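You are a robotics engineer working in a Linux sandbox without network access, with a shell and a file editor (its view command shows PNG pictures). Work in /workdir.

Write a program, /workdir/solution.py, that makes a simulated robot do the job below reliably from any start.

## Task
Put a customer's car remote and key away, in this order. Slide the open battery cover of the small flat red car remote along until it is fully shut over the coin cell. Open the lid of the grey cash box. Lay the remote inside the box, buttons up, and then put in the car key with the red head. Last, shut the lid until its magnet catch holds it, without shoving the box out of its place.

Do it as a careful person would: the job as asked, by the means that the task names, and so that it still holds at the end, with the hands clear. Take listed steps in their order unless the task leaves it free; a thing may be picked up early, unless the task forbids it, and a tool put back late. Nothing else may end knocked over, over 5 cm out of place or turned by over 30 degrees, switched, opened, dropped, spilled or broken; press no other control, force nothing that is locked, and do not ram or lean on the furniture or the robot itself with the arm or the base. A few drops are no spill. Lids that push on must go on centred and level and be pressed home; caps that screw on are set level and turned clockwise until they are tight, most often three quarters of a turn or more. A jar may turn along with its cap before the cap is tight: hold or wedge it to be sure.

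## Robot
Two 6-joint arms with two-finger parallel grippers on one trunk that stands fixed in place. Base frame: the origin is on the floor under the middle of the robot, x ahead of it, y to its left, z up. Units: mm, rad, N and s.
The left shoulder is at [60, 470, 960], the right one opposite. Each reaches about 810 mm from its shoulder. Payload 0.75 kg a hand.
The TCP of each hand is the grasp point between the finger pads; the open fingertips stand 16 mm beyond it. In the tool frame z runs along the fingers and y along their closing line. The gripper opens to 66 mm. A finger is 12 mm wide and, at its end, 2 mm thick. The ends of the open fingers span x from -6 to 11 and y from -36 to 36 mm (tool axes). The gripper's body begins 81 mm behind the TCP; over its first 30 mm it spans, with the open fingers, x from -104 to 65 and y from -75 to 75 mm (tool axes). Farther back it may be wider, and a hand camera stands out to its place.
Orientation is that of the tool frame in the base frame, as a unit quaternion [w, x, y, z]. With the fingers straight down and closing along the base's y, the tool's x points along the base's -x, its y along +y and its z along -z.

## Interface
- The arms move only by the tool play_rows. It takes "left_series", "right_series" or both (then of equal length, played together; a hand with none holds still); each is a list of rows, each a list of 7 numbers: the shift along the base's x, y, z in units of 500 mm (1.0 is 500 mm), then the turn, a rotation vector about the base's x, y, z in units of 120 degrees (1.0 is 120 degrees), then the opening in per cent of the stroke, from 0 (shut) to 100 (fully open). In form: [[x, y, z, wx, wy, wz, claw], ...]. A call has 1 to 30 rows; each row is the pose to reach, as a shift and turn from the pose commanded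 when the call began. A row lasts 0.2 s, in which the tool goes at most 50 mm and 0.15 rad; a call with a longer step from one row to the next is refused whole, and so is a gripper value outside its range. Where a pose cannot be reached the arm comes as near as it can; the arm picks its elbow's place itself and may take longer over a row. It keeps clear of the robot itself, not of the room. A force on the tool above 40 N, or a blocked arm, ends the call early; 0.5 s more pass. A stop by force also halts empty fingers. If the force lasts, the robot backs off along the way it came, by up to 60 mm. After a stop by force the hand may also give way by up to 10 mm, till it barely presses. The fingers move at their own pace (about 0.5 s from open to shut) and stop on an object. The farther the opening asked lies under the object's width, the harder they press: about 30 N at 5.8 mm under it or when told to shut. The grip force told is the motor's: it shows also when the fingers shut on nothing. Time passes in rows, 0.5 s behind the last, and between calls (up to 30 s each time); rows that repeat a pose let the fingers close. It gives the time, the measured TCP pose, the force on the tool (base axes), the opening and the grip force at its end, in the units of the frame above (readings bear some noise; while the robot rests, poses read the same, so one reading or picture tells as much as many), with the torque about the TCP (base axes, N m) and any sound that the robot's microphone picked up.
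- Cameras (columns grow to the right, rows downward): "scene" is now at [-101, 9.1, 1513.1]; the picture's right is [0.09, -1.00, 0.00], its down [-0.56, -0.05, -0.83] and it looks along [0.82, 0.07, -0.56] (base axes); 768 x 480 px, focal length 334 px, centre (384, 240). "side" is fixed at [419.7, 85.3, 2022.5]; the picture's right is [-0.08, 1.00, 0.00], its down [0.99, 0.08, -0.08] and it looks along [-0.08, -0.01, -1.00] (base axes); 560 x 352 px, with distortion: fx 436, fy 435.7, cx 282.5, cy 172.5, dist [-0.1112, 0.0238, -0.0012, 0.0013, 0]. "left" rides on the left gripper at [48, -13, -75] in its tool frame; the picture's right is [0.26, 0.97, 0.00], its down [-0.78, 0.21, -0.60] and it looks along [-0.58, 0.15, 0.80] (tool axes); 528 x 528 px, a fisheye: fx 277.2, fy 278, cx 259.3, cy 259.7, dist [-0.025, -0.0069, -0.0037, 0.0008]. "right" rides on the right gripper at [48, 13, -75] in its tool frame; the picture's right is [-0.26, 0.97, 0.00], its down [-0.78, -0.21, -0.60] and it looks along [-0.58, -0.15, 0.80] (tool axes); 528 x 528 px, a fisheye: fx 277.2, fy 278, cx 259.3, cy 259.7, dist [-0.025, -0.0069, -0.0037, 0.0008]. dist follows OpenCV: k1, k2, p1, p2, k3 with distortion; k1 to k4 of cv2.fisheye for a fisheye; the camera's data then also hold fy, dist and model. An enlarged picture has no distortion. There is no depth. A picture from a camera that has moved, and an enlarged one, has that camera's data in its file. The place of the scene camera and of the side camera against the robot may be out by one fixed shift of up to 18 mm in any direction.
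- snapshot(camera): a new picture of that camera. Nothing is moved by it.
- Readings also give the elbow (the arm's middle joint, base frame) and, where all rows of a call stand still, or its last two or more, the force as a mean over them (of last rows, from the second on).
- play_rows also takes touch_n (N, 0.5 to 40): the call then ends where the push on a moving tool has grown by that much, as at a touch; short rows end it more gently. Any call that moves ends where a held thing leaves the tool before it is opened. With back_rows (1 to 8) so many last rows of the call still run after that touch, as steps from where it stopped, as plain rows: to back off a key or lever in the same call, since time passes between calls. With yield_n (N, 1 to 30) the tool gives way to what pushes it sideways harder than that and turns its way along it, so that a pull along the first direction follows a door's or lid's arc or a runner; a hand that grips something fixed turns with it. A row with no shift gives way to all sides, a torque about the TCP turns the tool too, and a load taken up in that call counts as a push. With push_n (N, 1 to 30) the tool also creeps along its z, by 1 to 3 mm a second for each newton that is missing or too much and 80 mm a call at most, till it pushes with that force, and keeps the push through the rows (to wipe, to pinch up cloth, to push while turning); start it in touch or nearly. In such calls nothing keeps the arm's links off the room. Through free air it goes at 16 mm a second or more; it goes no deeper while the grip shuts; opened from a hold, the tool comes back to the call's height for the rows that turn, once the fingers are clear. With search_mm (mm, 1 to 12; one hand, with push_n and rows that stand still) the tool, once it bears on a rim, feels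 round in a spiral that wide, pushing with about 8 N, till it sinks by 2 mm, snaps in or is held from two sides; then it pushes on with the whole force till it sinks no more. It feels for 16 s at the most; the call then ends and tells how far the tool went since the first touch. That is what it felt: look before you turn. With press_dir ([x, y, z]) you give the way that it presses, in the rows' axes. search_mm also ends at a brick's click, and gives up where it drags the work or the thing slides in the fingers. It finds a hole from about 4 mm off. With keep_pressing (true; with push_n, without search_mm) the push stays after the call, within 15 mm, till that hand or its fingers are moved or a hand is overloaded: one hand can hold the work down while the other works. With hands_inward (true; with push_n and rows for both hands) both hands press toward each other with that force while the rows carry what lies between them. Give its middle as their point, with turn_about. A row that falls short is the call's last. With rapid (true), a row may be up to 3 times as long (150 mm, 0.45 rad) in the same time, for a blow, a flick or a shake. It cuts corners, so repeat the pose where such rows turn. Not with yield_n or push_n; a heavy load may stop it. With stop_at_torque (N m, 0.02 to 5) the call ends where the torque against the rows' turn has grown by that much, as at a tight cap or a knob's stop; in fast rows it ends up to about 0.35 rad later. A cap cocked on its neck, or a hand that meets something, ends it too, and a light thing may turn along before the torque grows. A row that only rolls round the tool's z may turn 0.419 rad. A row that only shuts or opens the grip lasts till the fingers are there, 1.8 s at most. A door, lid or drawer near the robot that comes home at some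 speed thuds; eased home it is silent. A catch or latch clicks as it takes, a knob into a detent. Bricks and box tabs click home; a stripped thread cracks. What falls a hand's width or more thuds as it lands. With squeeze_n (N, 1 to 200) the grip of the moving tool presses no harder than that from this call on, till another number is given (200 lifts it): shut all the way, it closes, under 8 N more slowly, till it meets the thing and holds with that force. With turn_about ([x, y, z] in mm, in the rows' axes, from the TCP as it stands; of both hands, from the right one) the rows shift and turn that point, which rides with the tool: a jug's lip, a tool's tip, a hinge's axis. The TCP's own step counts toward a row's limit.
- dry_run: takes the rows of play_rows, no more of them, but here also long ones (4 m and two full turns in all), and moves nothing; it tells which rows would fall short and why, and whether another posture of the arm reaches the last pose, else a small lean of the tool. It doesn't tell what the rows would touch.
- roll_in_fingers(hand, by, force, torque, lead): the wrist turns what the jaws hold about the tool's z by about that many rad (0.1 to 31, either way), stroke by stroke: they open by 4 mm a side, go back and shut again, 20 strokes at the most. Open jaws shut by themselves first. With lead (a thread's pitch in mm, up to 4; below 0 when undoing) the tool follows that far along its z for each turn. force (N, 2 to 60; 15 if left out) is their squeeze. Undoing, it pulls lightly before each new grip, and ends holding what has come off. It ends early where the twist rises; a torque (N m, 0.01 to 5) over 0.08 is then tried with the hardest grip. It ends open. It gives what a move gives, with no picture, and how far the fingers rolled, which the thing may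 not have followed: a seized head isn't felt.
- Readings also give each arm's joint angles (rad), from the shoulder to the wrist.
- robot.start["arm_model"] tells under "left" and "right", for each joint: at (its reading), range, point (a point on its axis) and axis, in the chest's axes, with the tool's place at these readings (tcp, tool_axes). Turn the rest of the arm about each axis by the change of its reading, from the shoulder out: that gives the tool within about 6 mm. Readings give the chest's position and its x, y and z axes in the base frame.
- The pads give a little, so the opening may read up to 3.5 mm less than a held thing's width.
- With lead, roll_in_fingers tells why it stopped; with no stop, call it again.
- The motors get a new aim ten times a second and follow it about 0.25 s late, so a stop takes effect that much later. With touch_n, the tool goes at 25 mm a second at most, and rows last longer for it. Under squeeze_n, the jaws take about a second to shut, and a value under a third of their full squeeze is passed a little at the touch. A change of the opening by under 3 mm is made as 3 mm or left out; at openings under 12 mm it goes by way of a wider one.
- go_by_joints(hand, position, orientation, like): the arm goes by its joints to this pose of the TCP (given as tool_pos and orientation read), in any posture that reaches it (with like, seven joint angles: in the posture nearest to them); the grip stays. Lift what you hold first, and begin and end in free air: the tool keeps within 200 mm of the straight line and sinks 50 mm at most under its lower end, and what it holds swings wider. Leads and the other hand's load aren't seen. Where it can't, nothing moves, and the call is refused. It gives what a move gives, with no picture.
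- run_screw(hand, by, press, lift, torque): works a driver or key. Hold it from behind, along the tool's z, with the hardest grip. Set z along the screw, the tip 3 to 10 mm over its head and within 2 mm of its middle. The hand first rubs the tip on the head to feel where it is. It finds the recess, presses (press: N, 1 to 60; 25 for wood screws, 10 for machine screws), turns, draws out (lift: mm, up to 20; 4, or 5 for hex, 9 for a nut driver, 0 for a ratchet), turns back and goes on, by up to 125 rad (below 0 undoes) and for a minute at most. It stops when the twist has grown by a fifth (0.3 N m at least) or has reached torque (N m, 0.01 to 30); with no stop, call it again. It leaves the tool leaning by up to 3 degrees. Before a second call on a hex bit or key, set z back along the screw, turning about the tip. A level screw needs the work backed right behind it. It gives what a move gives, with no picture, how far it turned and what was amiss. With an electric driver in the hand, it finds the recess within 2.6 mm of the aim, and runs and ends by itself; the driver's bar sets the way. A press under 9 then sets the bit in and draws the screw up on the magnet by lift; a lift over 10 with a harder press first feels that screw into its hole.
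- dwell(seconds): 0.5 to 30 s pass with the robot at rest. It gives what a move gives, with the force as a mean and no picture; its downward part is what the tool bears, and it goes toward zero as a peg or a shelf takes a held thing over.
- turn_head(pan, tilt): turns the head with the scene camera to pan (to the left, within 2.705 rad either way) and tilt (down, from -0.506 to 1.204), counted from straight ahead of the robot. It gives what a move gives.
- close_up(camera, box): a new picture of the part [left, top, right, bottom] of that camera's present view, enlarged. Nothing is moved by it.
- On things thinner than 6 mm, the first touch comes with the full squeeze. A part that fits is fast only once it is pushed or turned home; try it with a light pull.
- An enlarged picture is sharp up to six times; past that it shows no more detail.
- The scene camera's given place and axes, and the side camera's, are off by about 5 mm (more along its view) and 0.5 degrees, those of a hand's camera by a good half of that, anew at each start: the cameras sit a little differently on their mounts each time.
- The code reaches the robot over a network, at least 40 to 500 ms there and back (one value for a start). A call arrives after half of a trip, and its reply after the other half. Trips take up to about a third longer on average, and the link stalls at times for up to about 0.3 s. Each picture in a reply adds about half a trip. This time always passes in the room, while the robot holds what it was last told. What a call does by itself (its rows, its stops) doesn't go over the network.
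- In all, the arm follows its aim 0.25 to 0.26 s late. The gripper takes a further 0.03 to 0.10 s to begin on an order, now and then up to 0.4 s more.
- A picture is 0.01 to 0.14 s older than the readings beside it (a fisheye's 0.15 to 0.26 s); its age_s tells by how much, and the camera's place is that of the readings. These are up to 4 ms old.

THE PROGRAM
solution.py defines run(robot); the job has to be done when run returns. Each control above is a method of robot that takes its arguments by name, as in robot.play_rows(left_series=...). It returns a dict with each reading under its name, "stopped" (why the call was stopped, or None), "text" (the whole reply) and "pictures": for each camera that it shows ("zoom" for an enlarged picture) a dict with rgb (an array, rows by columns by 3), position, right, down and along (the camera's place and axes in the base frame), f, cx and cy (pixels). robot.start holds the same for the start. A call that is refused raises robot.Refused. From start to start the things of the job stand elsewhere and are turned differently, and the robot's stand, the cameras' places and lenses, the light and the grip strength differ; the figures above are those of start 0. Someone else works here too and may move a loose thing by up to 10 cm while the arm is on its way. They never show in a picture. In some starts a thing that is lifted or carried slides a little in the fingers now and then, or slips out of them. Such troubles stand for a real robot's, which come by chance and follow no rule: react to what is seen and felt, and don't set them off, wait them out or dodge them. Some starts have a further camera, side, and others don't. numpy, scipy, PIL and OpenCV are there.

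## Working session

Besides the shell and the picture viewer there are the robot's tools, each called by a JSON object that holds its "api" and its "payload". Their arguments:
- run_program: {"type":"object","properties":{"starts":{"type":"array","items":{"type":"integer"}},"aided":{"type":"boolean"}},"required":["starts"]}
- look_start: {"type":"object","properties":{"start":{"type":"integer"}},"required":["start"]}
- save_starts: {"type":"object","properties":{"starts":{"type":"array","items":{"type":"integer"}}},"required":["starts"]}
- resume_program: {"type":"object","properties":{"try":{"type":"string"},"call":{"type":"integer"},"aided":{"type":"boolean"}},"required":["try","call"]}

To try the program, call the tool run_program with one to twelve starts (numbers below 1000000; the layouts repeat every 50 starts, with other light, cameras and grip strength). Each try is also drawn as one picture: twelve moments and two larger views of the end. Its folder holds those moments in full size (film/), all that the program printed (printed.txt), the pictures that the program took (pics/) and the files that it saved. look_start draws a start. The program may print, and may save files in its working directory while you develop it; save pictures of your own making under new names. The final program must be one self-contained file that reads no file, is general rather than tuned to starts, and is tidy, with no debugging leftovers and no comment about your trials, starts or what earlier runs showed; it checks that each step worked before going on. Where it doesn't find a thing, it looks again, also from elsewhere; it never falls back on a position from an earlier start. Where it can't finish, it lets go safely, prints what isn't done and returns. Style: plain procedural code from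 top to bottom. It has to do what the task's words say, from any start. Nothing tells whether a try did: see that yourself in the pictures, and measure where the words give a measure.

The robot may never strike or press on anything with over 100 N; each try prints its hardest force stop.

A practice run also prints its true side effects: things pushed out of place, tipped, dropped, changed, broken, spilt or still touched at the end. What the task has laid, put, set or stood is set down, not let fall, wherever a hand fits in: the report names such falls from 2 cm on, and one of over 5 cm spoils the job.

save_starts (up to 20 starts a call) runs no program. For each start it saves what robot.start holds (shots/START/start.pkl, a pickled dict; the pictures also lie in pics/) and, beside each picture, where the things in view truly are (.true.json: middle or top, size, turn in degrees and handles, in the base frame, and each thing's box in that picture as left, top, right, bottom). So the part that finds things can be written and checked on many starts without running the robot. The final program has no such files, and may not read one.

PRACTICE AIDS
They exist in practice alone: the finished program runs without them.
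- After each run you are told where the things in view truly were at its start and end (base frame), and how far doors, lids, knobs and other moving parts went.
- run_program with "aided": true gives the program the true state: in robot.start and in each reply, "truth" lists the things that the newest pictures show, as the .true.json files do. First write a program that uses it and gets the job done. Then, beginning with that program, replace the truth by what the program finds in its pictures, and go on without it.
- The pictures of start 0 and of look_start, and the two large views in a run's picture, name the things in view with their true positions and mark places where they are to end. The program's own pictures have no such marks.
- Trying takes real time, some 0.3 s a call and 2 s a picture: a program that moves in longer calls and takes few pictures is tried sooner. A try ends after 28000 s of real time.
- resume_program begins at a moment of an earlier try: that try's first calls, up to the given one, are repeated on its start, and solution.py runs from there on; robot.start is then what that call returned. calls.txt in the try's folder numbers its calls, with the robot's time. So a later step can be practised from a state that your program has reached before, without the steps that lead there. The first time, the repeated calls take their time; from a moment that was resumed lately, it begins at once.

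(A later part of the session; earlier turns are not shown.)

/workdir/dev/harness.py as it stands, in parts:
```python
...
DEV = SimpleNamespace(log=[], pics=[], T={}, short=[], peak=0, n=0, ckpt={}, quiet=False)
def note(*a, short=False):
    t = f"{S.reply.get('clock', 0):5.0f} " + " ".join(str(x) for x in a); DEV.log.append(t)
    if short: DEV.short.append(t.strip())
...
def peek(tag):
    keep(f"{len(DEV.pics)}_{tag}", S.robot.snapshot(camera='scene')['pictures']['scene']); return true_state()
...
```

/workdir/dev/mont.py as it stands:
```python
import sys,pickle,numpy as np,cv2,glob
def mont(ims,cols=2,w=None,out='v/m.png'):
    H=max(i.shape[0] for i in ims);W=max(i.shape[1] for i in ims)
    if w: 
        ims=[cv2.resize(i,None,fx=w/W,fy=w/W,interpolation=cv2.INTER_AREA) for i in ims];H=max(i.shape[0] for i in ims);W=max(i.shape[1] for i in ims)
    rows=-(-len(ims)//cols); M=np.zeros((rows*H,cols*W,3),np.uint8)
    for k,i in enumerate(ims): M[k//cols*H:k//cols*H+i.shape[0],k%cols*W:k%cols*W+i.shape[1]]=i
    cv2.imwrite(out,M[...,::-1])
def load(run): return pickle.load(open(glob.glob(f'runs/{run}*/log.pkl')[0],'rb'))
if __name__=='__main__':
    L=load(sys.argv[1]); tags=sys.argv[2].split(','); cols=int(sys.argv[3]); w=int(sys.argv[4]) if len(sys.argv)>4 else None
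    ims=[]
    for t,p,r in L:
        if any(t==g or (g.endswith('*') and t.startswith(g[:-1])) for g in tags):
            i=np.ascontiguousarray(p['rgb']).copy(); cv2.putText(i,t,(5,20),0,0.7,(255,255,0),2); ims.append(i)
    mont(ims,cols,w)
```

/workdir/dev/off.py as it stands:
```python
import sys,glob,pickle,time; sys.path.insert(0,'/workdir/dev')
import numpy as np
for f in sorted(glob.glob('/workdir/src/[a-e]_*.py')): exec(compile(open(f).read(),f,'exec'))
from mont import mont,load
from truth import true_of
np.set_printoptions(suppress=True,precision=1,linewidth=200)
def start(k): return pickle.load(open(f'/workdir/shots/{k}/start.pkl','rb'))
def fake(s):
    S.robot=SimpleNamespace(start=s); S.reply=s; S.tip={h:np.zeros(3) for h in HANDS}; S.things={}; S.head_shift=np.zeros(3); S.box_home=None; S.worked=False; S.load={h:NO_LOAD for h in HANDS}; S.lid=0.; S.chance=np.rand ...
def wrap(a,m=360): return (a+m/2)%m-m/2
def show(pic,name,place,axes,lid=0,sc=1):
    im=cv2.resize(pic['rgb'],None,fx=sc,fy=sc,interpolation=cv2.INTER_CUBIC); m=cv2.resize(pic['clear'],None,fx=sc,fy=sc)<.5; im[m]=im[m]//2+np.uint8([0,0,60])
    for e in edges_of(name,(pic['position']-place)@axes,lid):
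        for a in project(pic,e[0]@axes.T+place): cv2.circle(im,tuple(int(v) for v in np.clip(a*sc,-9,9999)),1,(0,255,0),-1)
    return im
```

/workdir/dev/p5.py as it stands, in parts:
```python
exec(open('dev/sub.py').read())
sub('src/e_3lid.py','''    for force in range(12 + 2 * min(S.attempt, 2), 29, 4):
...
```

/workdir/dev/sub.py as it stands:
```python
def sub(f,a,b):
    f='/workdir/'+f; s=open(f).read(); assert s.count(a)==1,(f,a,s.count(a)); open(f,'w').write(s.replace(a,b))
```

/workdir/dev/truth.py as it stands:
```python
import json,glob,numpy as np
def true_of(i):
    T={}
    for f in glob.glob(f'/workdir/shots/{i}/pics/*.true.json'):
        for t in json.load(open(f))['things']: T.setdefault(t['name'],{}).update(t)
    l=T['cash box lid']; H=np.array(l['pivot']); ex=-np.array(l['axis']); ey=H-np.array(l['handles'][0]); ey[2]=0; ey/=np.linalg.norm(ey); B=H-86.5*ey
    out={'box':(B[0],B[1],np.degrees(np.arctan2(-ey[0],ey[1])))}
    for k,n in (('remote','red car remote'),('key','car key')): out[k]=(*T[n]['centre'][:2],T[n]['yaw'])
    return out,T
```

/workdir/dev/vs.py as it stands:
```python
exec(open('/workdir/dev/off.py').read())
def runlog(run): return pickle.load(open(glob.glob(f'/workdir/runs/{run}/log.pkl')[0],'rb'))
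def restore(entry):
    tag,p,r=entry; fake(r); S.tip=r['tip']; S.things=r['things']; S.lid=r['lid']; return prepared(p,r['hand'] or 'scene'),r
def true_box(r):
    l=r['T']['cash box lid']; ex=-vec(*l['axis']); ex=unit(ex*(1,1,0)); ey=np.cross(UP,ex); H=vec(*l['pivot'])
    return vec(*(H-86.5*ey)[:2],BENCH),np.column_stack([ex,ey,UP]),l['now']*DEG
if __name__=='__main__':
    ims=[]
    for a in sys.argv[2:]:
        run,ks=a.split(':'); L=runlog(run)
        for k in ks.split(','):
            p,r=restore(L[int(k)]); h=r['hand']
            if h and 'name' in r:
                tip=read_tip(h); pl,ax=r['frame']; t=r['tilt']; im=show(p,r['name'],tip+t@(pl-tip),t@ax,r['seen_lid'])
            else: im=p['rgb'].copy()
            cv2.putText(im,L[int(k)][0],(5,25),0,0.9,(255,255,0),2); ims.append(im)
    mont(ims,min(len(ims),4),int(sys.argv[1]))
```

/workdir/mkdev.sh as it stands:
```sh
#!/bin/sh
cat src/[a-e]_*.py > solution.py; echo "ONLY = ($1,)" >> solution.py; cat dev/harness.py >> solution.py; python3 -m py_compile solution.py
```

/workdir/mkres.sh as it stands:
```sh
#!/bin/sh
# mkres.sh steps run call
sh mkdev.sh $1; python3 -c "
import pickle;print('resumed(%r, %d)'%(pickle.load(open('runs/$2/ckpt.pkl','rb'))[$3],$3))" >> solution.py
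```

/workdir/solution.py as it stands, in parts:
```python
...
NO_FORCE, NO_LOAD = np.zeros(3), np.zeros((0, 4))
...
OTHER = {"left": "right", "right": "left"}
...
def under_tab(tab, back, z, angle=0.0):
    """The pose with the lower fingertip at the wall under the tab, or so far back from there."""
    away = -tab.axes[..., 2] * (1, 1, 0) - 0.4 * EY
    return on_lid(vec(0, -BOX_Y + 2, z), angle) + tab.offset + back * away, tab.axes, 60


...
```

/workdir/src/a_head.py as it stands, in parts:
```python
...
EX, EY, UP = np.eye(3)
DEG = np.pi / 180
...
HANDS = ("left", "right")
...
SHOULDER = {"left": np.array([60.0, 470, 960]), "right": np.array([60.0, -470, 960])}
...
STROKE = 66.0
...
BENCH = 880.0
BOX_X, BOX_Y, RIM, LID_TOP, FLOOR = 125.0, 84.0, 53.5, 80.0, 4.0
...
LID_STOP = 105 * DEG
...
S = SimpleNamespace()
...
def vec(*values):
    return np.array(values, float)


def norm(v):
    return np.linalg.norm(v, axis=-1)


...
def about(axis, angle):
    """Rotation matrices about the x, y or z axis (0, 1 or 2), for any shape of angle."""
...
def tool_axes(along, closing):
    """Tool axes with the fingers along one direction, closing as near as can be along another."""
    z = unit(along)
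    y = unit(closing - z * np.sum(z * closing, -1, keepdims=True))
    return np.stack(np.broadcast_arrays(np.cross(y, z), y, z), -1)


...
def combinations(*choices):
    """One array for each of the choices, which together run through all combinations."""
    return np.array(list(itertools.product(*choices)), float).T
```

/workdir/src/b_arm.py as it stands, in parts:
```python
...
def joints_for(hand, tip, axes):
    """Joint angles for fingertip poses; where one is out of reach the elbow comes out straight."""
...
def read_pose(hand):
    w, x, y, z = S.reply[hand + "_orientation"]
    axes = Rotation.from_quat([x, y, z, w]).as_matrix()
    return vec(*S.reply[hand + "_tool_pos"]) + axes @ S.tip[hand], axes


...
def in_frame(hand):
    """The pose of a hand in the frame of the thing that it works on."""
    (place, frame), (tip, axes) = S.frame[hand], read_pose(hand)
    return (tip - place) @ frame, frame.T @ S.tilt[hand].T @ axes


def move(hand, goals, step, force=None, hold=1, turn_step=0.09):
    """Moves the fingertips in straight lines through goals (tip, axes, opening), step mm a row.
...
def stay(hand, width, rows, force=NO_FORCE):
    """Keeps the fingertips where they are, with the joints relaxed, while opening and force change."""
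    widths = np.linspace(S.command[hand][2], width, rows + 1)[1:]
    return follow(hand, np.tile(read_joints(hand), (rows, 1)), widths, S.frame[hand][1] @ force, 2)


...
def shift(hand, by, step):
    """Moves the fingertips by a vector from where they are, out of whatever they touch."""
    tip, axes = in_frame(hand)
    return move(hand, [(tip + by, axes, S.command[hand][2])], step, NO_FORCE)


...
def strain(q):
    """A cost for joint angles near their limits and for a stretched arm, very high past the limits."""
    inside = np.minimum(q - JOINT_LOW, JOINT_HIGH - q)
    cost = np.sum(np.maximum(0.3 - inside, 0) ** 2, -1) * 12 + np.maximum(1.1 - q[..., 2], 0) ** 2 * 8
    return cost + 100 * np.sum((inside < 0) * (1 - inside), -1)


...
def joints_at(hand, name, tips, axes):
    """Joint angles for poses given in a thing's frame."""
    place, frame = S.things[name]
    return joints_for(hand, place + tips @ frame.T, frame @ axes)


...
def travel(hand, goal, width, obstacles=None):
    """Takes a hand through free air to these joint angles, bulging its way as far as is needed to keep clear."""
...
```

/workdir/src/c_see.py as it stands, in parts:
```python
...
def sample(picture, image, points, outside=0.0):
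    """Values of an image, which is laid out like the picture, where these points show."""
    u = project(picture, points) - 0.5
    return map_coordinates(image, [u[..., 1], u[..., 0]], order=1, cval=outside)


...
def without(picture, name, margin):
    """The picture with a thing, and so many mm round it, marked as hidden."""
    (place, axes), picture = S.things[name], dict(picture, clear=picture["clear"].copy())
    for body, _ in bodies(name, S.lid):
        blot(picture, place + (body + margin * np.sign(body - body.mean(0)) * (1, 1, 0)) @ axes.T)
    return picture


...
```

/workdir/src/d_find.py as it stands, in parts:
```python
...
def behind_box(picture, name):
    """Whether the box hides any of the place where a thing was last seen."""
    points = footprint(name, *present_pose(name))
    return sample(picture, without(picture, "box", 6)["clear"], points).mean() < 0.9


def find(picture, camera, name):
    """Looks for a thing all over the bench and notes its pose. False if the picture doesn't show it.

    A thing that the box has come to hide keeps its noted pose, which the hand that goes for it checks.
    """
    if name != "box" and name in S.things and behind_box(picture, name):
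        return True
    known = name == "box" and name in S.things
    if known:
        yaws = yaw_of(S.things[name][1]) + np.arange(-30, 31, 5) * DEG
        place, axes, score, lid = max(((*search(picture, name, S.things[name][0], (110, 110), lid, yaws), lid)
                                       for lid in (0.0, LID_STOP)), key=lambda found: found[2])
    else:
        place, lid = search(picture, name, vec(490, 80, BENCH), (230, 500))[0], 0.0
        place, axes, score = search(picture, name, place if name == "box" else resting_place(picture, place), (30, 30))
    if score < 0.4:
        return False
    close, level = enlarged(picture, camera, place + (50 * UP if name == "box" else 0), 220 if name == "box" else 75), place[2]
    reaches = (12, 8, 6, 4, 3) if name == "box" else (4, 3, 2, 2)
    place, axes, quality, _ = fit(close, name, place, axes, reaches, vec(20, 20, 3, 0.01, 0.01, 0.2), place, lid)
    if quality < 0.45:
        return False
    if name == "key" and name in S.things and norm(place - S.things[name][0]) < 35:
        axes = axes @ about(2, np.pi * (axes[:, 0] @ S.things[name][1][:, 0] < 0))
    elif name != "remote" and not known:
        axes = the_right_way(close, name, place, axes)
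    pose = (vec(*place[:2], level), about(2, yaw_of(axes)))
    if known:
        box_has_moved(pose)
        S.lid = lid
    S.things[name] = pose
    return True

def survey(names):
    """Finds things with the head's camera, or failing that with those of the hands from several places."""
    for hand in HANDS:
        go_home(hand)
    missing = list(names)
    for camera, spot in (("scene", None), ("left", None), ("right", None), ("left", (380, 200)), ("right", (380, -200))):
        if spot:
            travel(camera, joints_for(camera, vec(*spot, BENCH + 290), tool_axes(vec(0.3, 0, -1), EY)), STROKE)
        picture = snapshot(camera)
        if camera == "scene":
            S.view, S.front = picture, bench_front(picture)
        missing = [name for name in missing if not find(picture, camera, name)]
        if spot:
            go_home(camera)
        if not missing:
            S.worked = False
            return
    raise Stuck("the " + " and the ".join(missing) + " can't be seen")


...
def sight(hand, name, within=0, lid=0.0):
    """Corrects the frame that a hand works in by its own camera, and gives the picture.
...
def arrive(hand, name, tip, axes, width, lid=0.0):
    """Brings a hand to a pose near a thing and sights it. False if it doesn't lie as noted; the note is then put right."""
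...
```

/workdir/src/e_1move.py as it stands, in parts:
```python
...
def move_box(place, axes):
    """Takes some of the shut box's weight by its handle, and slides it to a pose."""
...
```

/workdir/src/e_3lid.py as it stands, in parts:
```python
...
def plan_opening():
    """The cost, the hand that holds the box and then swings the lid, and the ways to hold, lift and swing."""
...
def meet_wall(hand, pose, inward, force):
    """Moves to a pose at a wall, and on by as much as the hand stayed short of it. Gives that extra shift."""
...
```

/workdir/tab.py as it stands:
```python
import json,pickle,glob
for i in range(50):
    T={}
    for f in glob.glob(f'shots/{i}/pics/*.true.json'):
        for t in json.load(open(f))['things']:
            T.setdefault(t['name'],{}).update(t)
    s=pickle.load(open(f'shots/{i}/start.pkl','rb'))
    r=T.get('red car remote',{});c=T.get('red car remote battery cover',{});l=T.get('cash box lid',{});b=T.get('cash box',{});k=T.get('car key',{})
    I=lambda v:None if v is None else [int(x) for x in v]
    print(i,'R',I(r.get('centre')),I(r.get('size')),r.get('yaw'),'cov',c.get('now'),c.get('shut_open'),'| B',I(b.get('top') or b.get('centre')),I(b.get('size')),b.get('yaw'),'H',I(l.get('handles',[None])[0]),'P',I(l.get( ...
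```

View /workdir/v/m.png

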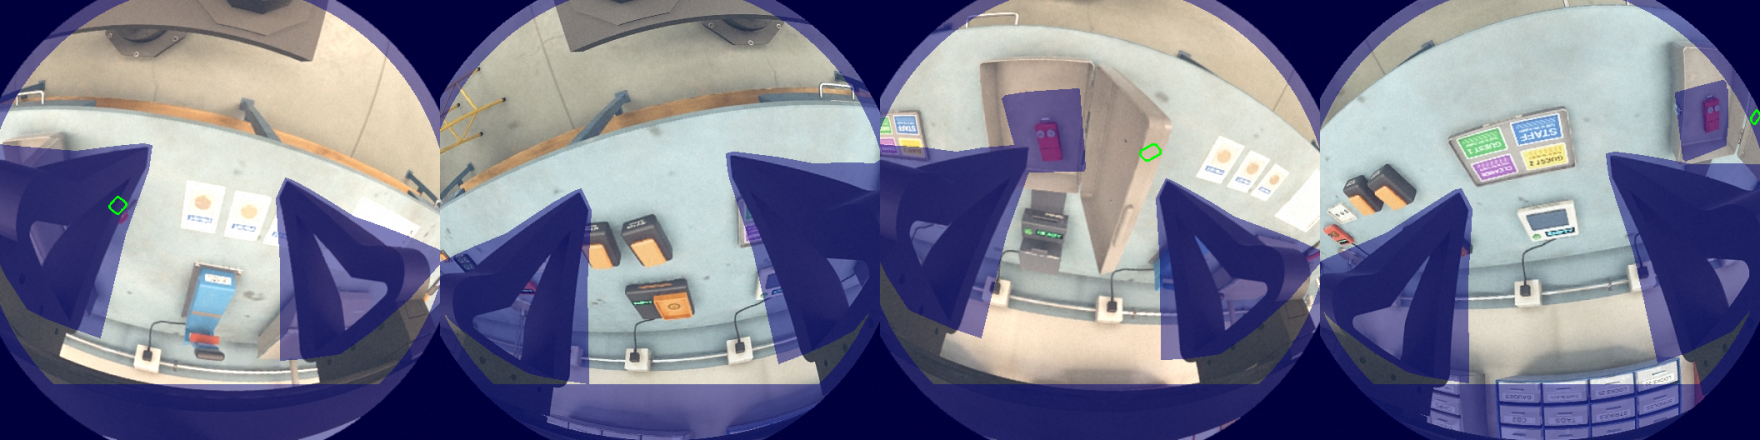

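```bash
cd /workdir; cat > dev/t34.py <<'E'
exec(open('/workdir/dev/vs.py').read().split("if __name__")[0])
L=runlog('064_start100'); cams={}
for e in L[1:3]:
    p,r=restore(e); h=r['hand']; tip,ax=read_pose(h); cams[h]=(p,tip,ax)
def cam(h,tip2,ax2):
    p,tip,ax=cams[h]; R=ax2@ax.T
    return dict(p,position=tip2+R@(p['position']-tip),right=R@p['right'],down=R@p['down'],along=R@p['along'])
x,y=combinations(np.arange(290,680,20),np.arange(-380,480,20)); G=np.column_stack([x,y,BENCH+5+0*x])
boxes=[]
for f in sorted(glob.glob('/workdir/runs/06[03]_start*/log.pkl')):
    boxes.append(pickle.load(open(f,'rb'))[4][2]['things']['box'])
S.lid=LID_STOP
def vis(p):
    out=[]
    for b in boxes:
        S.things={'box':b}; out.append((sample(p,without(p,'box',8)['clear'],G)>0.99)&(norm(G-p['position'])<(620 if p.get('model')=='fisheye' else 9999)))
    return np.array(out)
free=np.array([np.any(np.abs((G-b[0])@b[1])[:,:2]>(150,115),1) for b in boxes])
sc,_=restore(L[0]); S.lid=LID_STOP; need=free&~vis(sc); print('hidden from head',need.sum()/free.sum())
C=[]
for h in HANDS:
    for X,Y,lean,side in itertools.product((350,420,490),np.arange(-100,561,110)*(1 if h=='left' else -1),(0.3,0.6,0.9),(0,)):
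        tip=vec(X,Y,BENCH+290); ax=tool_axes(vec(lean,0,-1),EY); q=joints_for(h,tip,ax)
        if strain(q)<2.5: C.append(((h,X,Y,lean,round(float(strain(q)),1)),vis(cam(h,tip,ax))))
for target in (need,free):
    left=target.copy()
    for _ in range(5):
        n,v=max(C,key=lambda c:(c[1]&left).sum()); left&=~v; print(n,round(left.sum()/target.sum(),3))
    print()
E
OMP_NUM_THREADS=1 python3 dev/t34.py
```

```text
hidden from head 0.1334503419475882
('right', 490, np.int64(-340), 0.3, 1.5) 0.498
('left', 490, np.int64(340), 0.3, 1.9) 0.148
('left', 490, np.int64(450), 0.3, 0.9) 0.121
('right', 490, np.int64(-450), 0.3, 0.7) 0.101
('right', 350, np.int64(-340), 0.3, 0.0) 0.082

('left', 350, np.int64(120), 0.6, 0.9) 0.492
('right', 350, np.int64(-230), 0.3, 0.1) 0.169
('left', 350, np.int64(230), 0.3, 0.2) 0.083
('right', 490, np.int64(-340), 0.3, 1.5) 0.049
('left', 490, np.int64(450), 0.3, 0.9) 0.024
```

```bash
cd /workdir; python3 - <<'E'
exec(open('dev/sub.py').read())
sub('src/d_find.py','''    if name != "box" and name in S.things and behind_box(picture, name):
        return True
    known = name == "box" and name in S.things
''','''    if name != "box" and name in S.things and behind_box(picture, name):
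        return True
    known = name == "box" and name in S.things
    noted = None if name == "box" else S.things.pop(name, None)
''')
sub('src/d_find.py','''    if name == "key" and name in S.things and norm(place - S.things[name][0]) < 35:
        axes = axes @ about(2, np.pi * (axes[:, 0] @ S.things[name][1][:, 0] < 0))
''','''    if name == "key" and noted and norm(place - noted[0]) < 35:
        axes = axes @ about(2, np.pi * (axes[:, 0] @ noted[1][:, 0] < 0))
''')
sub('src/d_find.py','''    for camera, spot in (("scene", None), ("left", None), ("right", None), ("left", (380, 200)), ("right", (380, -200))):
        if spot:
            travel(camera, joints_for(camera, vec(*spot, BENCH + 290), tool_axes(vec(0.3, 0, -1), EY)), STROKE)
''','''    for spot, camera in [(None, "scene"), *itertools.product(((480, 350), (370, 150), (480, 480)), HANDS)]:
        if spot:
            tip = vec(spot[0], spot[1] * np.sign(SHOULDER[camera][1]), BENCH + 290)
            travel(camera, joints_for(camera, tip, tool_axes(vec(0.35, 0, -1), EY)), STROKE)
''')
E
cat > dev/holds.py <<'E'
import re,glob,sys,numpy as np,collections
def nums(s): return np.array([float(x) for x in re.findall(r'-?\d+\.?\d*',s)])
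R=collections.defaultdict(list)
for f in [f for a in sys.argv[1:] for f in sorted(glob.glob(f'/workdir/runs/{a}/log.txt'))]:
    L=open(f).read().split('\n'); name=f.split('/')[-2].replace('_start',':')[1:]
    for i,l in enumerate(L):
        if ' plan ' in l: p=i
        if ' hold_box ' in l:
            v=nums(L[p].split('hold')[1].split('tab')[0]); lean=round(np.degrees(np.arctan2(v[4],-v[5]))/10)*10
            n=sum('sight#' in x for x in L[p:i])-1; nxt=[x for x in L[i:i+40] if ' break_catch ' in x and 'True' in l]
            R[lean].append(f"{name}:{n if 'True' in l else 'X'}"+('' if not nxt else '+' if float(nxt[0].split()[-1])>5 else '-'))
for k in sorted(R): print(k,len(R[k]),' '.join(x for x in R[k] if not x.endswith('1+') or abs(k)>=30))
E
python3 dev/holds.py '05[2-9]*' '06*'; grep -h " plan \|hold_box\|break_catch" runs/0*_start{49,27,29,31,77,79,81}/log.txt | tail -24 | cut -c1-120
```

```text
-40 23 53:55:1+ 53:68:1- 53:68:1+ 53:69:1- 53:69:1+ 56:77:1- 56:77:1+ 56:79:1- 56:79:X 56:79:X 56:79:X 56:79:X 56:81:1+ 60:129:1- 60:129:1+ 63:99:X 63:99:X 63:99:X 63:99:X 63:99:X 63:99:X 63:99:X 63:99:X
-30 7 52:65:1+ 53:63:1+ 53:69:1- 53:73:1+ 56:60:1+ 60:84:1+ 60:89:1+
-20 6 52:65:1-
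-10 10 53:50:2+ 56:66:1-
0 36 52:52:1- 53:57:2+ 56:66:1- 60:93:1- 60:93:1- 60:93:1- 61:93:1- 62:93:2-
10 7 53:57:1- 53:57:1- 56:72:1-
20 1 
  145 break_catch l True lid 14.7
  104 plan 7.2 right hold [-129.3  -35.7   -2.5] [ 4.8 -5.6 -6.7] tab -25.0 [-8.1  4.7 -3.4] way [ -1.  -1. 140.] [-30. 
  104 plan 7.2 right hold [-129.3  -35.7   -2.5] [ 4.8 -5.6 -6.7] tab -25.0 [-8.1  4.7 -3.4] way [ -1.  -1. 140.] [-30. 
  124 hold_box r True lid -0.0
  242 plan 7.1 left hold [129.3 -40.7  -2.5] [-4.8 -5.6 -6.7] tab 25.0 [ 8.1  4.7 -3.4] way [  1.   1. 140.] [-30.   5. 
  261 hold_box l True 0 lid -0.0
  281 break_catch r True 1 lid -0.0
  325 plan 7.7 left hold [129.3 -40.7  -2.5] [-4.8 -5.6 -6.7] tab 25.0 [ 7.5  6.3 -2.1] way [  1.   1. 140.] [-30.   5. 
  348 hold_box l True 1 lid -0.0
  365 break_catch r True 2 lid 19.8
  146 plan 5.9 right hold [-129.3  -40.7   -2.5] [ 4.8 -5.6 -6.7] tab -25.0 [-8.1  4.7 -3.4] way [ -1.  -1. 140.] [-30. 
  165 hold_box r True 0 lid -0.0
  180 break_catch l True 1 lid -0.0
  218 plan 6.1 right hold [-129.3  -40.7   -2.5] [ 4.8 -5.6 -6.7] tab -25.0 [-8.1  4.7 -3.4] way [ -1.  -1. 140.] [-30. 
  264 hold_box r False 1 lid -0.0
  272 plan 6.7 right hold [-129.3  -40.7   -2.5] [ 4.8 -5.6 -6.7] tab -25.0 [-7.5  6.3 -2.1] way [ -1.  -1. 140.] [-30. 
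  320 hold_box r False 1 lid -0.0
  328 plan 5.8 right hold [-129.3  -40.7   -2.5] [ 4.8 -5.6 -6.7] tab -25.0 [-7.5  6.3 -2.1] way [ -1.  -1. 140.] [-30. 
  375 hold_box r False 1 lid -0.0
  384 plan 6.7 right hold [-129.3  -40.7   -2.5] [ 4.8 -5.6 -6.7] tab -25.0 [-6.3  7.5 -2.1] way [ -1.  -1. 140.] [-30. 
  431 hold_box r False 1 lid -0.0
  138 plan 7.1 right hold [-129.3  -40.7   -2.5] [ 4.8 -5.6 -6.7] tab -25.0 [-8.1  4.7 -3.4] way [ -1.  -1. 140.] [-30. 
  159 hold_box r True 0 lid -0.0
  182 break_catch l True 2 lid 17.4grep: runs/0*_start49/log.txt: No such file or directory
grep: runs/0*_start27/log.txt: No such file or directory
grep: runs/0*_start29/log.txt: No such file or directory
```

```bash
cd /workdir; grep -n -i "spread\b\|lock\|pry\|wedge" dev/e*.py dev/x*.py dev/exp.py dev/p*.py tab.py 2>/dev/null | grep -v "block\|clock" | cut -c1-190 | head -20; for f in dev/e[0-9]*.py dev/x[1-8].py; do echo "$f: $(grep -m2 '^def \|^#' $f | tr '\n' ' ' | cut -c1-120)"; done; ls runs | cut -d_ -f1 | uniq | wc -l
```

```text
dev/e1.py: def run(robot): 
dev/e10.py: def see_box(h,t,R,tag,reaches=(20,15,10,6,4,2,1.5,1.5)): def jump(h,t,R): 
dev/e11.py: def run(robot): 
dev/e12.py: def run(robot): 
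dev/e13.py: def run(robot): 
dev/e14.py: def run(robot): 
dev/e15.py: def hold_down(h,B,Q,y=-50,force=14): def run(robot): 
dev/e16.py: def run(robot): 
dev/e17.py: def run(robot): 
dev/e2.py: def run(robot): 
dev/e3.py: def run(robot): 
dev/e4.py: def sync(h): S['cmd'][h][0]=pose(S['r'],h)[0] def run(robot): 
dev/e5.py: def run(robot): 
dev/e6.py: def run(robot): 
dev/e7.py: def run(robot): 
dev/e8.py: def run(robot): 
dev/e9.py: def run(robot): 
dev/x1.py: def break_catch(hand, tab): 
dev/x2.py: def break_catch(hand, tab): 
dev/x3.py: def break_catch(hand, tab): 
dev/x4.py: def x4(): 
dev/x5.py: def firm(hand, q, force): def trial(slant, zc): 
dev/x6.py: def catch(A, slant, lean, roll, w): def x6(): 
dev/x7.py: def flick(hand, tab, highs): def open_lid(): 
dev/x8.py: def break_catch(hand, tab): 
61
```

```bash
cd /workdir; for f in e11 e12 e13 e14; do echo "## $f"; head -c 1100 dev/$f.py; echo; done; cat > dev/t33.py <<'E'
exec(open('/workdir/dev/vs.py').read().split("if __name__")[0])
L=runlog('061_start93'); ims=[]
for k,(a,b) in ((27,(190,260)),(23,(180,270))):
    im=L[k][1]['rgb']; ims.append(cv2.resize(im[b-80:b+100,a-50:a+130],(540,540),interpolation=cv2.INTER_CUBIC))
mont(ims,2,440)
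E
OMP_NUM_THREADS=1 python3 dev/t33.py
```

```text
## e11
def run(robot):
    B,Q=begin(robot); h='left'; t=np.radians(35); z=A(0,np.cos(t),-np.sin(t)); Rb=frame(z,A(1,0,0))
    if Rb[2,0]<0: Rb=frame(z,A(-1,0,0))
    lead=5*Rb[:,0]
    jump(h,B+Q@A(0,-140,110),Q@Rb); B,Q=see_box(h,B,Q,'a')
    for x,zz in ((0,30),(25,30),(25,14),(50,47),(50,60),(50,70),(15,60)):
        R=S['E'][h]@Q@Rb
        move(h,[(B+Q@(A(x,-100,zz)-lead),R,0)],speed=15); move(h,[(B+Q@(A(x,-79 if zz<50 else -81,zz)-lead),R,0)],speed=3,free=False)
        B,Q=see_box(h,B,Q,'p',(6,4,2,1.5,1.5),True); print('   contact',np.round((tip(h)-B)@Q+lead,1))
        move(h,[(tip(h)-15*Q[:,1],R,0)],speed=15)
    t=np.radians(17); z=A(0,np.cos(t),-np.sin(t)); Rb=frame(z,ez)
    if abs(ik(h,B,Q@Rb)[5])>1.6: Rb=frame(z,-ez)
    up=Rb[:,1]*np.sign(Rb[2,1])
    mv(h,B+Q@A(0,-130,110),Q@Rb,c=100); mv(h,B+Q@(A(22,-110,45)+33*up),Q@Rb); B,Q=see_box(h,B,Q,'b',(10,6,4,2,1.5,1.5))
    for amp in (35,50,70,90):
        R=S['E'][h]@Q@Rb
        mv(h,B+Q@(A(22,-95,35)+33*up),R,speed=8); mv(h,B+Q@(A(22,-84.5,35)+33*up),R,speed=4); B,Q=see_box(h,B,Q,'c',(6,4,2,1.5,1.5),True); print('  low tip',(
## e12
def run(robot):
    B,Q=begin(robot); h='right'; t=np.radians(35); z=A(0,np.cos(t),-np.sin(t)); Rb=frame(z,A(1,0,0))
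    if Rb[2,0]<0: Rb=frame(z,A(-1,0,0))
    lead=5*Rb[:,0]; out=[]
    jump(h,B+Q@A(0,-140,110),Q@Rb); B,Q=see_box(h,B,Q,'a')
    for x,zz in ((0,31),(-24,31),(24,12),(-48,47),(48,60),(-48,70),(0,60)):
        R=S['E'][h]@Q@Rb; a=A(x,-100,zz)-lead
        move(h,[(B+Q@a,R,0)],speed=15); B0,Q0=B,Q=see_box(h,B,Q,'o',(10,6,4,2,1.5,1.5),True)
        for f in (5,8,11):
            move(h,[(B0+Q0@(A(x,-84,zz)-lead),R,0)],speed=4,press=f*Q[:,1])
            B,Q=see_box(h,B,Q,'p',(10,6,4,2,1.5,1.5),True)
            if (B-B0)@Q[:,1]>1.5: break
        out.append((f,np.round((tip(h)-B)@Q+lead,1),np.round((B-B0)@Q,1),np.round(S['r'][h+'_contact_force']@Q)))
        move(h,[(tip(h)-15*Q[:,1],R,0)],speed=15)
    print(' '*1500)
    for o in out: print(*o)
    dump()

## e13
def run(robot):
    B,Q=begin(robot); h='left'; t=np.radians(17); z=A(np.cos(t),0,-np.sin(t)); Rb=frame(z,ez)
    if abs(ik(h,B,Q@Rb)[5])>1.6: Rb=frame(z,-ez)
    out=[]
    jump(h,B+Q@A(-190,-30,120),Q@Rb); B,Q=see_box(h,B,Q,'a'); R=S['E'][h]@Q@Rb
    move(h,[(B+Q@A(-160,-30,75),R,0)],speed=15); B,Q=see_box(h,B,Q,'b',(10,6,4,2,1.5,1.5))
    for zz in (45,58,61,64,68):
        move(h,[(B+Q@A(-140,-30,zz),R,0)],speed=15); snap('scene'); c0=A(*truth()['cash box lid']['centre'])
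        for x,f in ((-124,0),(-120,3),(-116,5),(-112,6)):
            move(h,[(B+Q@A(x,-30,zz),R,0)],speed=3,press=f*Q[:,0]); snap('scene'); d=A(*truth()['cash box lid']['centre'])-c0
            out.append((zz,np.round((tip(h)-B-d)@Q,1),np.round(d@Q,1),truth()['cash box lid']['now']))
            if d@Q[:,0]>1.5: break
        snap(h,'p'); B=B+d
        move(h,[(tip(h)-25*Q[:,0],R,0)],speed=15)
    print(' '*1000)
    for o in out: print(*o)
    dump()

## e14
def run(robot):
    B,Q=begin(robot); h='left'; t=np.radians(48); z=A(np.cos(t),0,-np.sin(t)); Rb=frame(z,ez)
    if abs(ik(h,B,Q@Rb)[5])>1.6: Rb=frame(z,-ez)
    up=Rb[:,1]*np.sign(Rb[2,1]); lead=11.6*up
    out=[]
    jump(h,B+Q@A(-170,-50,130),Q@Rb); B,Q=see_box(h,B,Q,'a'); R=S['E'][h]@Q@Rb
    move(h,[(B+Q@(A(-140,-50,70)-lead),R,30)],speed=15); B,Q=see_box(h,B,Q,'b',(10,6,4,2,1.5,1.5)); R=S['E'][h]@Q@Rb
    snap('scene'); c0=A(*truth()['cash box lid']['centre'])
    def log(tag):
        snap('scene'); d=A(*truth()['cash box lid']['centre'])-c0
        out.append((tag,np.round((tip(h)-B-d)@Q+lead,1),np.round(d@Q,1),np.round(S['r'][h+'_contact_force']@Q),truth()['cash box lid']['now'])); return d
    for x,f in ((-126,0),(-122,2),(-119,3),(-116,4)):
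        move(h,[(B+Q@(A(x,-50,66)-lead),R,30)],speed=3,press=f*Q[:,0]); d=log(f'in{x}')
        if d@Q[:,0]>0.9: break
    x=((tip(h)-B)@Q+lead)[0]
    for zz in (62,58,54,50,46,42,38,34):
        move(h,[(B+Q@(A(x,-50,zz)-lead),R,30)],speed=2,press=3*Q[:,0]); d=log(f'z{zz}')
    snap(h,'p')
    move(h,[(tip(h)-30*R[:,2],R,30)],speed=
```

View /workdir/v/m.png

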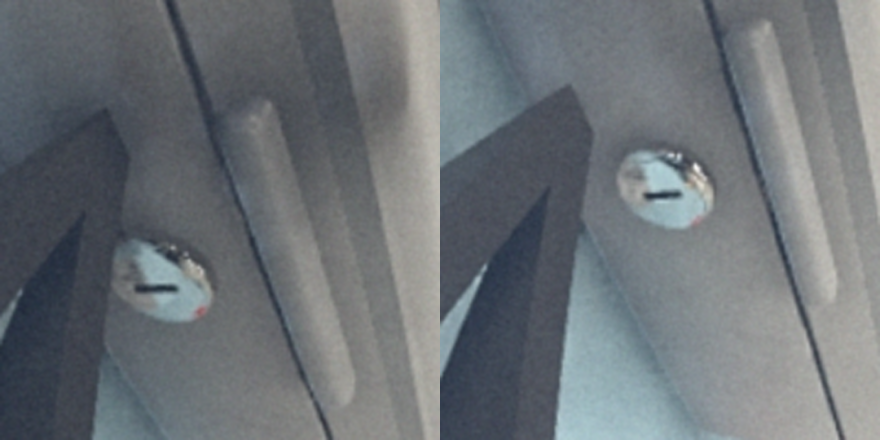

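```bash
cd /workdir; for d in $(ls -d runs/0[12][0-9]_*); do if grep -q "contact\|^5 \[\|^8 \[\|^11 \[" $d/printed.txt 2>/dev/null; then echo "## $d"; grep "contact\|^5 \[\|^8 \[\|^11 \[" $d/printed.txt | cut -c1-110 | head -9; fi; done | head -50; cat dev/x4.py | head -30; cat dev/x6.py | head -30
```

```text
## runs/018_start6
   contact [  9.4 -81.8  30.5]
   contact [ 26.6 -79.5  29.3]
   contact [ 22.3 -80.   15.3]
   contact [ 53.7 -81.9  47.1]
   contact [ 53.  -80.4  58.8]
   contact [ 48.5 -82.8  73.4]
   contact [ 17.2 -88.7  59.5]
## runs/019_start4
11 [ -3.4 -81.   36.7] [-0.6  2.5  0.6] [ 1. -1. -3.]
8 [-22.  -81.2  36.5] [-4.1  2.   0.3] [-0.  4.  5.]
11 [ 24.  -80.   36.4] [0.1 2.7 0.1] [ -5. -13.  19.]
11 [-50.4 -82.2  50. ] [0.1 1.5 0.9] [ 5.  4. -6.]
11 [ 45.9 -78.   63.5] [-0.7 -0.   2.5] [ 7. 10. -5.]
11 [-53.6 -80.7  71.3] [ 1.3 -0.1  1.5] [ 3. 10. -4.]
5 [ -2.5 -87.8  59.9] [0.1 4.8 0.6] [ -5. -16.   3.]
## runs/029_start9
['stopped', 'text', 'clock', 'left_tool_pos', 'left_orientation', 'left_contact_force', 'left_wrist_torque', '
left_contact_force: [4.7, -1.3, 6.4]
right_contact_force: [6.7, -0.4, 2.8]

def x4():
    survey(("box", "remote", "key"))
    _, hand, hold, tab, way = plan_opening(); B = OTHER[hand]
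    flip = np.sign(tab.axes[2, 1]); ax = about(0, -24 * DEG) @ tool_axes(EY, flip * UP); off = 30 * flip * ax[:, 1]
    def pose(back, z, x=0): return vec(x, -BOX_Y - back, z) + off, ax, 60
    if not arrive(B, "box", *pose(32, 100)): return True
    for x in (0, 25, 0):
        move(B, [pose(22, 50, x)], 12); sight(B, "box")
        move(B, [pose(10, 50, x), pose(-2, 49, x)], 3, 2 * EY)
        o = [str(in_frame(B)[0] - off)]
        for z in (44, 38, 32):
            move(B, [pose(-2, z, x)], 2, 2 * EY - 2 * UP); keep('down', snapshot(B))
            o.append(f"{in_frame(B)[0] - off} {S.reply[B + '_contact_force'][2]:.0f}N")
        note(*o, short=True)
        move(B, [pose(20, 45, x)], 5, NO_FORCE)
    # the handle
    let_go(); go_home(B); survey(("box",))
    ax = tool_axes(-UP, EY); c = [(strain(joints_at(h, 'box', vec(-20, 0, 84), ax @ about(2, f) @ about(1, l))) + l * l, h, ax @ about(2, f) @ about(1, l)) for h in HANDS for f in (0, np.pi) for l in (-.5, -.25, 0, .25, .5)]
    _, h, ax = min(c, key=lambda t: t[0])
    arrive(h, 'box', vec(-20, 0, 170), ax, 66); move(h, [(vec(-20, 0, 120), ax, 40)], 10); sight(h, 'box')
    move(h, [(vec(-20, 0, 80), ax, 40)], 3, -2 * UP); stay(h, 40, 1); stay(h, 0, 6); keep('h', snapshot(h)); note('handle', hand_txt(h), short=True)
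    stay(h, 40, 4); let_go()
    return True
STEPS = [('x', x4)]

def catch(A, slant, lean, roll, w):
    survey(("box",)); p0 = vec(*DEV.T['cash box lid']['centre'])
    side = np.sign((SHOULDER[A] - S.things['box'][0]) @ S.things['box'][1][:, 0]); out = side * EX
    best = None
    for l in (lean, -lean):
        along = -np.cos(slant) * (np.cos(l) * UP + np.sin(l) * np.cross(UP, out)) - np.sin(slant) * out
        ax = max((tool_axes(along, np.cross(out, along)) @ about(2, r) for r in (roll, -roll)), key=lambda a: a[2, 1] * (a[:, 1] @ out))
        pt = vec(side * BOX_X, -50, 0) + np.clip(40 * (ax[:, 0] @ out), -5, 5) * ax[:, 0] + np.clip(20 * (ax[:, 1] @ out), -2, 2) * ax[:, 1]
        q = joints_at(A, 'box', np.stack([pt + 135 * UP, pt + 50 * UP])[None], ax[None, None]); c = path_cost(A, q, 6, blocks(), touching=96)[0]
        if best is None or c < best[0]: best = (c, l, ax, pt)
    c, l, ax, pt = best
    tag = f"{A[0]} s{slant / DEG:.0f} l{l / DEG:.0f} r{roll / DEG:.0f} w{w}"
    if c > 30: note(tag, 'unreachable', short=True); return
    def pose(o, z): return pt + o * out + z * UP, ax, w
    if not arrive(A, "box", *pose(0, 135)): return
    move(A, [pose(12, 95), pose(10, 72)], 12); sight(A, "box")
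    move(A, [pose(-1, 66)], 3, -1 * out); o = [in_frame(A)[0] - pt]
    move(A, [pose(-4, 46)], 2, -2 * out); tip = in_frame(A)[0]; o.append(tip - pt)
    move(A, [(tip - 2 * out, ax, w)], 0.4, -7 * out - 16 * UP); o.append(in_frame(A)[0] - pt)
    F = S.reply[A + '_contact_force'][2]; peek('held')
    note(tag, *[f"{-v @ out:.0f},{v[2]:.0f}" for v in o], f"{F:.0f}N box {norm((vec(*DEV.T['cash box lid']['centre']) - p0)[:2]):.0f}", short=True)
    stay(A, w, 3); shift(A, 20 * out + 10 * UP, 8); shift(A, 70 * UP, 20)
def x6():
    for s, l, r, w in TRIALS:
        for A in HANDS: catch(A, s * DEG, l * DEG, r * DEG, w)
    return True
TRIALS = [(30, 20, 15, 0), (30, 35, 15, 0), (24, 20, 12, 0), (36, 35, 25, 0), (28, 10, 10, 0), (40, 0, 0, 0), (28, 0, 0, 0), (28, 0, 10, 0), (30, 20, 25, 0)]
STEPS = [('x', x6)]
```

```bash
cd /workdir; grep "survey" runs/063_start99/log.txt | sed -n 6,9p | cut -c1-90; cat > dev/x10.py <<'E'

def trial(hand, lean, slant, roll, y, fin, flip=1):
    survey(("box",))
    if norm(S.things['box'][0] - DEV.home[0]) > 14: move_box(*DEV.home)
    p0 = vec(*DEV.T['cash box lid']['centre'])
    out = DEV.out; lean, slant = lean * DEG * DEV.sign, slant * DEG
    along = -np.cos(slant) * (np.cos(lean) * UP + np.sin(lean) * np.cross(UP, out)) - np.sin(slant) * out
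    axes = tool_axes(along, flip * np.cross(out, along)) @ about(2, (roll if lean < 0 else -roll) * DEG)
    point = BOX_X * out + y * EY - 5 * flip * axes[:, 0]
    def pose(o, z): return point + o * out + z * UP, axes, 0
    q = joints_at(hand, 'box', pose(0, 50)[0], axes); tag = f"l{abs(lean) / DEG:.0f} s{slant / DEG:.0f} r{roll} y{y} f{fin} st{strain(q):.0f}"
    if strain(q) > 50 or not arrive(hand, "box", *pose(0, 135)): note(tag, 'unreachable', short=True); return
    move(hand, [pose(12, 95), pose(10, 72)], 12); sight(hand, "box")
    deeper = norm(meet_wall(hand, pose(-1, 67), -out, -out))
    move(hand, [pose(-4 - deeper, 45)], 2, -2 * out); tip = in_frame(hand)[0]; z0 = tip[2] - point[2]; borne = 0
    for f in (8, 12, 16, 20, 25):
        move(hand, [(tip - 2 * out, axes, 0)], 0.6, -fin * f * out - f * UP)
        if in_frame(hand)[0][2] < tip[2] - 10: break
        borne = f; tip = in_frame(hand)[0] + 2 * out * (f > 1)
    peek('held'); note(tag, f"z{z0:.0f} bore {borne} box {norm((vec(*DEV.T['cash box lid']['centre']) - p0)[:2]):.0f}", short=True)
    stay(hand, 0, 2); shift(hand, 25 * out + 10 * UP, 10); shift(hand, 90 * UP, 25)
def x10():
    survey(("box",)); _, hand, hold, tab, way = plan_opening(); DEV.out, DEV.home = hold.out, S.things['box']; DEV.sign = -hold.out[0] * -1 * np.sign(hold.axes[1, 2]) * -1
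    for t in TRIALS: trial(hand, *t)
    return True
STEPS = [('x', x10)]
TRIALS = [(40, 29, 12, -40, .44), (40, 29, 25, -40, .44), (40, 36, 20, -40, .44), (40, 29, 12, -40, .65), (40, 29, 0, -40, .44), (30, 29, 12, -10, .44), (30, 36, 20, -10, .44), (40, 42, 25, -40, .44)]
E
python3 - <<'E'
exec(open('/workdir/dev/off.py').read())
out=-EX
for lean in (40*DEG,-40*DEG):
    print(lean, -np.cos(.5) * (np.cos(lean) * UP + np.sin(lean) * np.cross(UP, out)) - np.sin(.5) * out)
E
```

```text
  146 survey#20 @79 {'b': [463, 169, 101]} lid 0 | lid -0.0 piv [380.0, 154.0, 935.0] cov 
  211 survey#26 @110 {'b': [458, 187, 103], 'r': [386, -37, 93], 'k': [470, 352, 143]} lid
  251 survey#29 @126 {'b': [455, 161, 100]} lid 0 | lid -0.0 piv [373.0, 147.0, 935.0] cov
  286 survey#32 @140 {'b': [464, 168, 100]} lid 0 | lid -0.0 piv [381.0, 153.0, 935.0] cov
0.6981317007977318 [ 0.5  0.6 -0.7]
-0.6981317007977318 [ 0.5 -0.6 -0.7]
```

```bash
cd /workdir; sed -i 's/DEV.sign = .*/DEV.sign = -hold.out[0] * np.sign(hold.axes[1, 2])/' dev/x10.py; sh mkres.sh 1 063_start99 79; cat dev/x10.py >> solution.py
```

```text
(no output)
```

{"api": "resume_program", "payload": {"try": "063_start99", "call": 79, "aided": true}}

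```text
start 99: the program ran to its end; ended at 416 s after 146 calls; force stops 0; side effects: none; picture: runs/065_start99/film.png
truly, at the start (base frame, mm): red car remote battery cover middle [386.0, -36.0, 894.0], slid to 24.0 (shut 0.0, open 24.0); cash box lid middle [496.0, 168.0, 956.0], turned to -0.0 degrees (shut 0.0, open 105.0); red car remote middle [385.0, -36.0, 886.0], turned 95.0 degrees; car key middle [464.0, 370.0, 883.0], turned 143.0 degrees; battery pack middle [520.0, -570.0, 906.0], turned -82.0 degrees; access card middle [497.0, -322.0, 883.0], turned -91.0 degrees; cash box middle [494.0, 168.0, 906.0], turned 88.0 degrees; battery pack middle [510.0, -680.0, 906.0], turned -95.0 degrees; red car remote unlock button middle [408.0, -25.0, 896.0], slid to -0.0 (shut 0.0, open 2.0); coin cell middle [363.0, -38.0, 890.0], turned 95.0 degrees; access card middle [563.0, -322.0, 883.0], turned -89.0 degrees; card tray middle [530.0, -270.0, 886.0], turned -90.0 degrees; red car remote lock button middle [410.0, -44.0, 896.0], slid to -0.0 (shut 0.0, open 2.0); access card middle [497.0, -218.0, 883.0], turned -91.0 degrees
truly, at the end (base frame, mm): red car remote battery cover middle [362.0, -37.0, 894.0], slid to 0.0 (shut 0.0, open 24.0); cash box lid middle [464.0, 179.0, 956.0], turned to -0.0 degrees (shut 0.0, open 105.0); red car remote middle [385.0, -36.0, 886.0], turned 93.0 degrees; car key middle [464.0, 370.0, 883.0], turned 143.0 degrees; blister pack middle [451.0, 479.0, 884.0], turned -88.0 degrees; blister pack middle [450.0, 569.0, 884.0], turned -87.0 degrees; blister pack middle [451.0, 659.0, 884.0], turned -91.0 degrees; battery pack middle [520.0, -570.0, 906.0], turned -82.0 degrees; access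 card middle [497.0, -322.0, 883.0], turned -91.0 degrees; battery pack middle [510.0, -680.0, 906.0], turned -95.0 degrees; access card middle [563.0, -322.0, 883.0], turned -89.0 degrees; card tray middle [530.0, -270.0, 886.0], turned -90.0 degrees; cash box middle [462.0, 178.0, 907.0], turned 101.0 degrees; access card middle [497.0, -218.0, 883.0], turned -91.0 degrees
truly, parts that move: red car remote battery cover slides from 0 (shut) to 24 (open) mm: 24 at the start, -0 to 24 on the way, 0 at the end; cash box lid turns from 0 (shut) to 105 (open) degrees: -0 at the start, -0 to 0.2 on the way, -0 at the end; red car remote unlock button slides from 0 (shut) to 2 (open) mm: -0 at the start, -0 to -0 on the way, -0 at the end; red car remote lock button slides from 0 (shut) to 2 (open) mm: -0 at the start, -0 to -0 on the way, -0 at the end; label printer print button slides from 0 (shut) to 2 (open) mm: -0 at the start, -0 to -0 on the way, -0 at the end; label printer lid turns from 0 (shut) to 100 (open) degrees: -0 at the start, -0 to -0 on the way, -0 at the end; electronics bench cards drawer slides from 0 (shut) to 330 (open) mm: 0 at the start, 0 to 0 on the way, 0 at the end
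164 l40 s29 r12 y-40 f0.44 st0 z55 bore 0 box 4; 192 l40 s29 r25 y-40 f0.44 st1 z51 bore 8 box 4; 219 l40 s36 r20 y-40 f0.44 st0 z51 bore 8 box 8; 256 move_box off [-2.2 -1.4] 0.0; 273 l40 s29 r12 y-40 f0.65 st0 z52 bore 0 box 5; 299 l40 s29 r0 y-40 f0.44 st0 z57 bore 0 box 6; 324 l30 s29 r12 y-10 f0.44 st1 z51 bore 0 box 5; 361 move_box off [-2.  -0.8] -0.1; 379 l30 s36 r20 y-10 f0.44 st0 z51 bore 0 box 4; 406 l40 s42 r25 y-40 f0.44 st0 z52 bore 0 box 5
```

```bash
cd /workdir; cat > dev/x11.py <<'E'

def x11():
    survey(("box", "remote", "key")); _, A, hold, tab, way = plan_opening(); hand = OTHER[A]
    if not arrive(hand, "box", *under_tab(tab, 32, 100)): return True
    for stroke in STROKES:
        move(hand, [under_tab(tab, 20, 44)], 12, NO_FORCE); sight(hand, "box", 30); move(hand, [under_tab(tab, 20, 44)], 12, NO_FORCE); sight(hand, "box")
        peek('a'); p0 = vec(*DEV.T['cash box lid']['pivot'])
        move(hand, [under_tab(tab, 12, 40)], 4, NO_FORCE, 0)
        extra = meet_wall(hand, under_tab(tab, -2, 40), EY, NO_FORCE)
        flick = under_tab(tab, -3, 40 + stroke), under_tab(tab, -3, 88)
        move(hand, [(tip + extra, axes, width) for tip, axes, width in flick], 149, NO_FORCE, turn_step=1)
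        z = (in_frame(hand)[0] - tab.offset)[2]; peek('b'); lid = DEV.T['cash box lid']['now']
        note(stroke, f"z{z:.0f} lid {lid}", vec(*DEV.T['cash box lid']['pivot']) - p0, short=True)
        move(hand, [under_tab(tab, 2, 42)], 6, NO_FORCE)
        if lid > 60: break
    return True
STEPS = [('x', x11)]
STROKES = (60, 80, 100, 120, 145)
E
sh mkres.sh 1 063_start99 79; cat dev/x11.py >> solution.py
```

```text
(no output)
```

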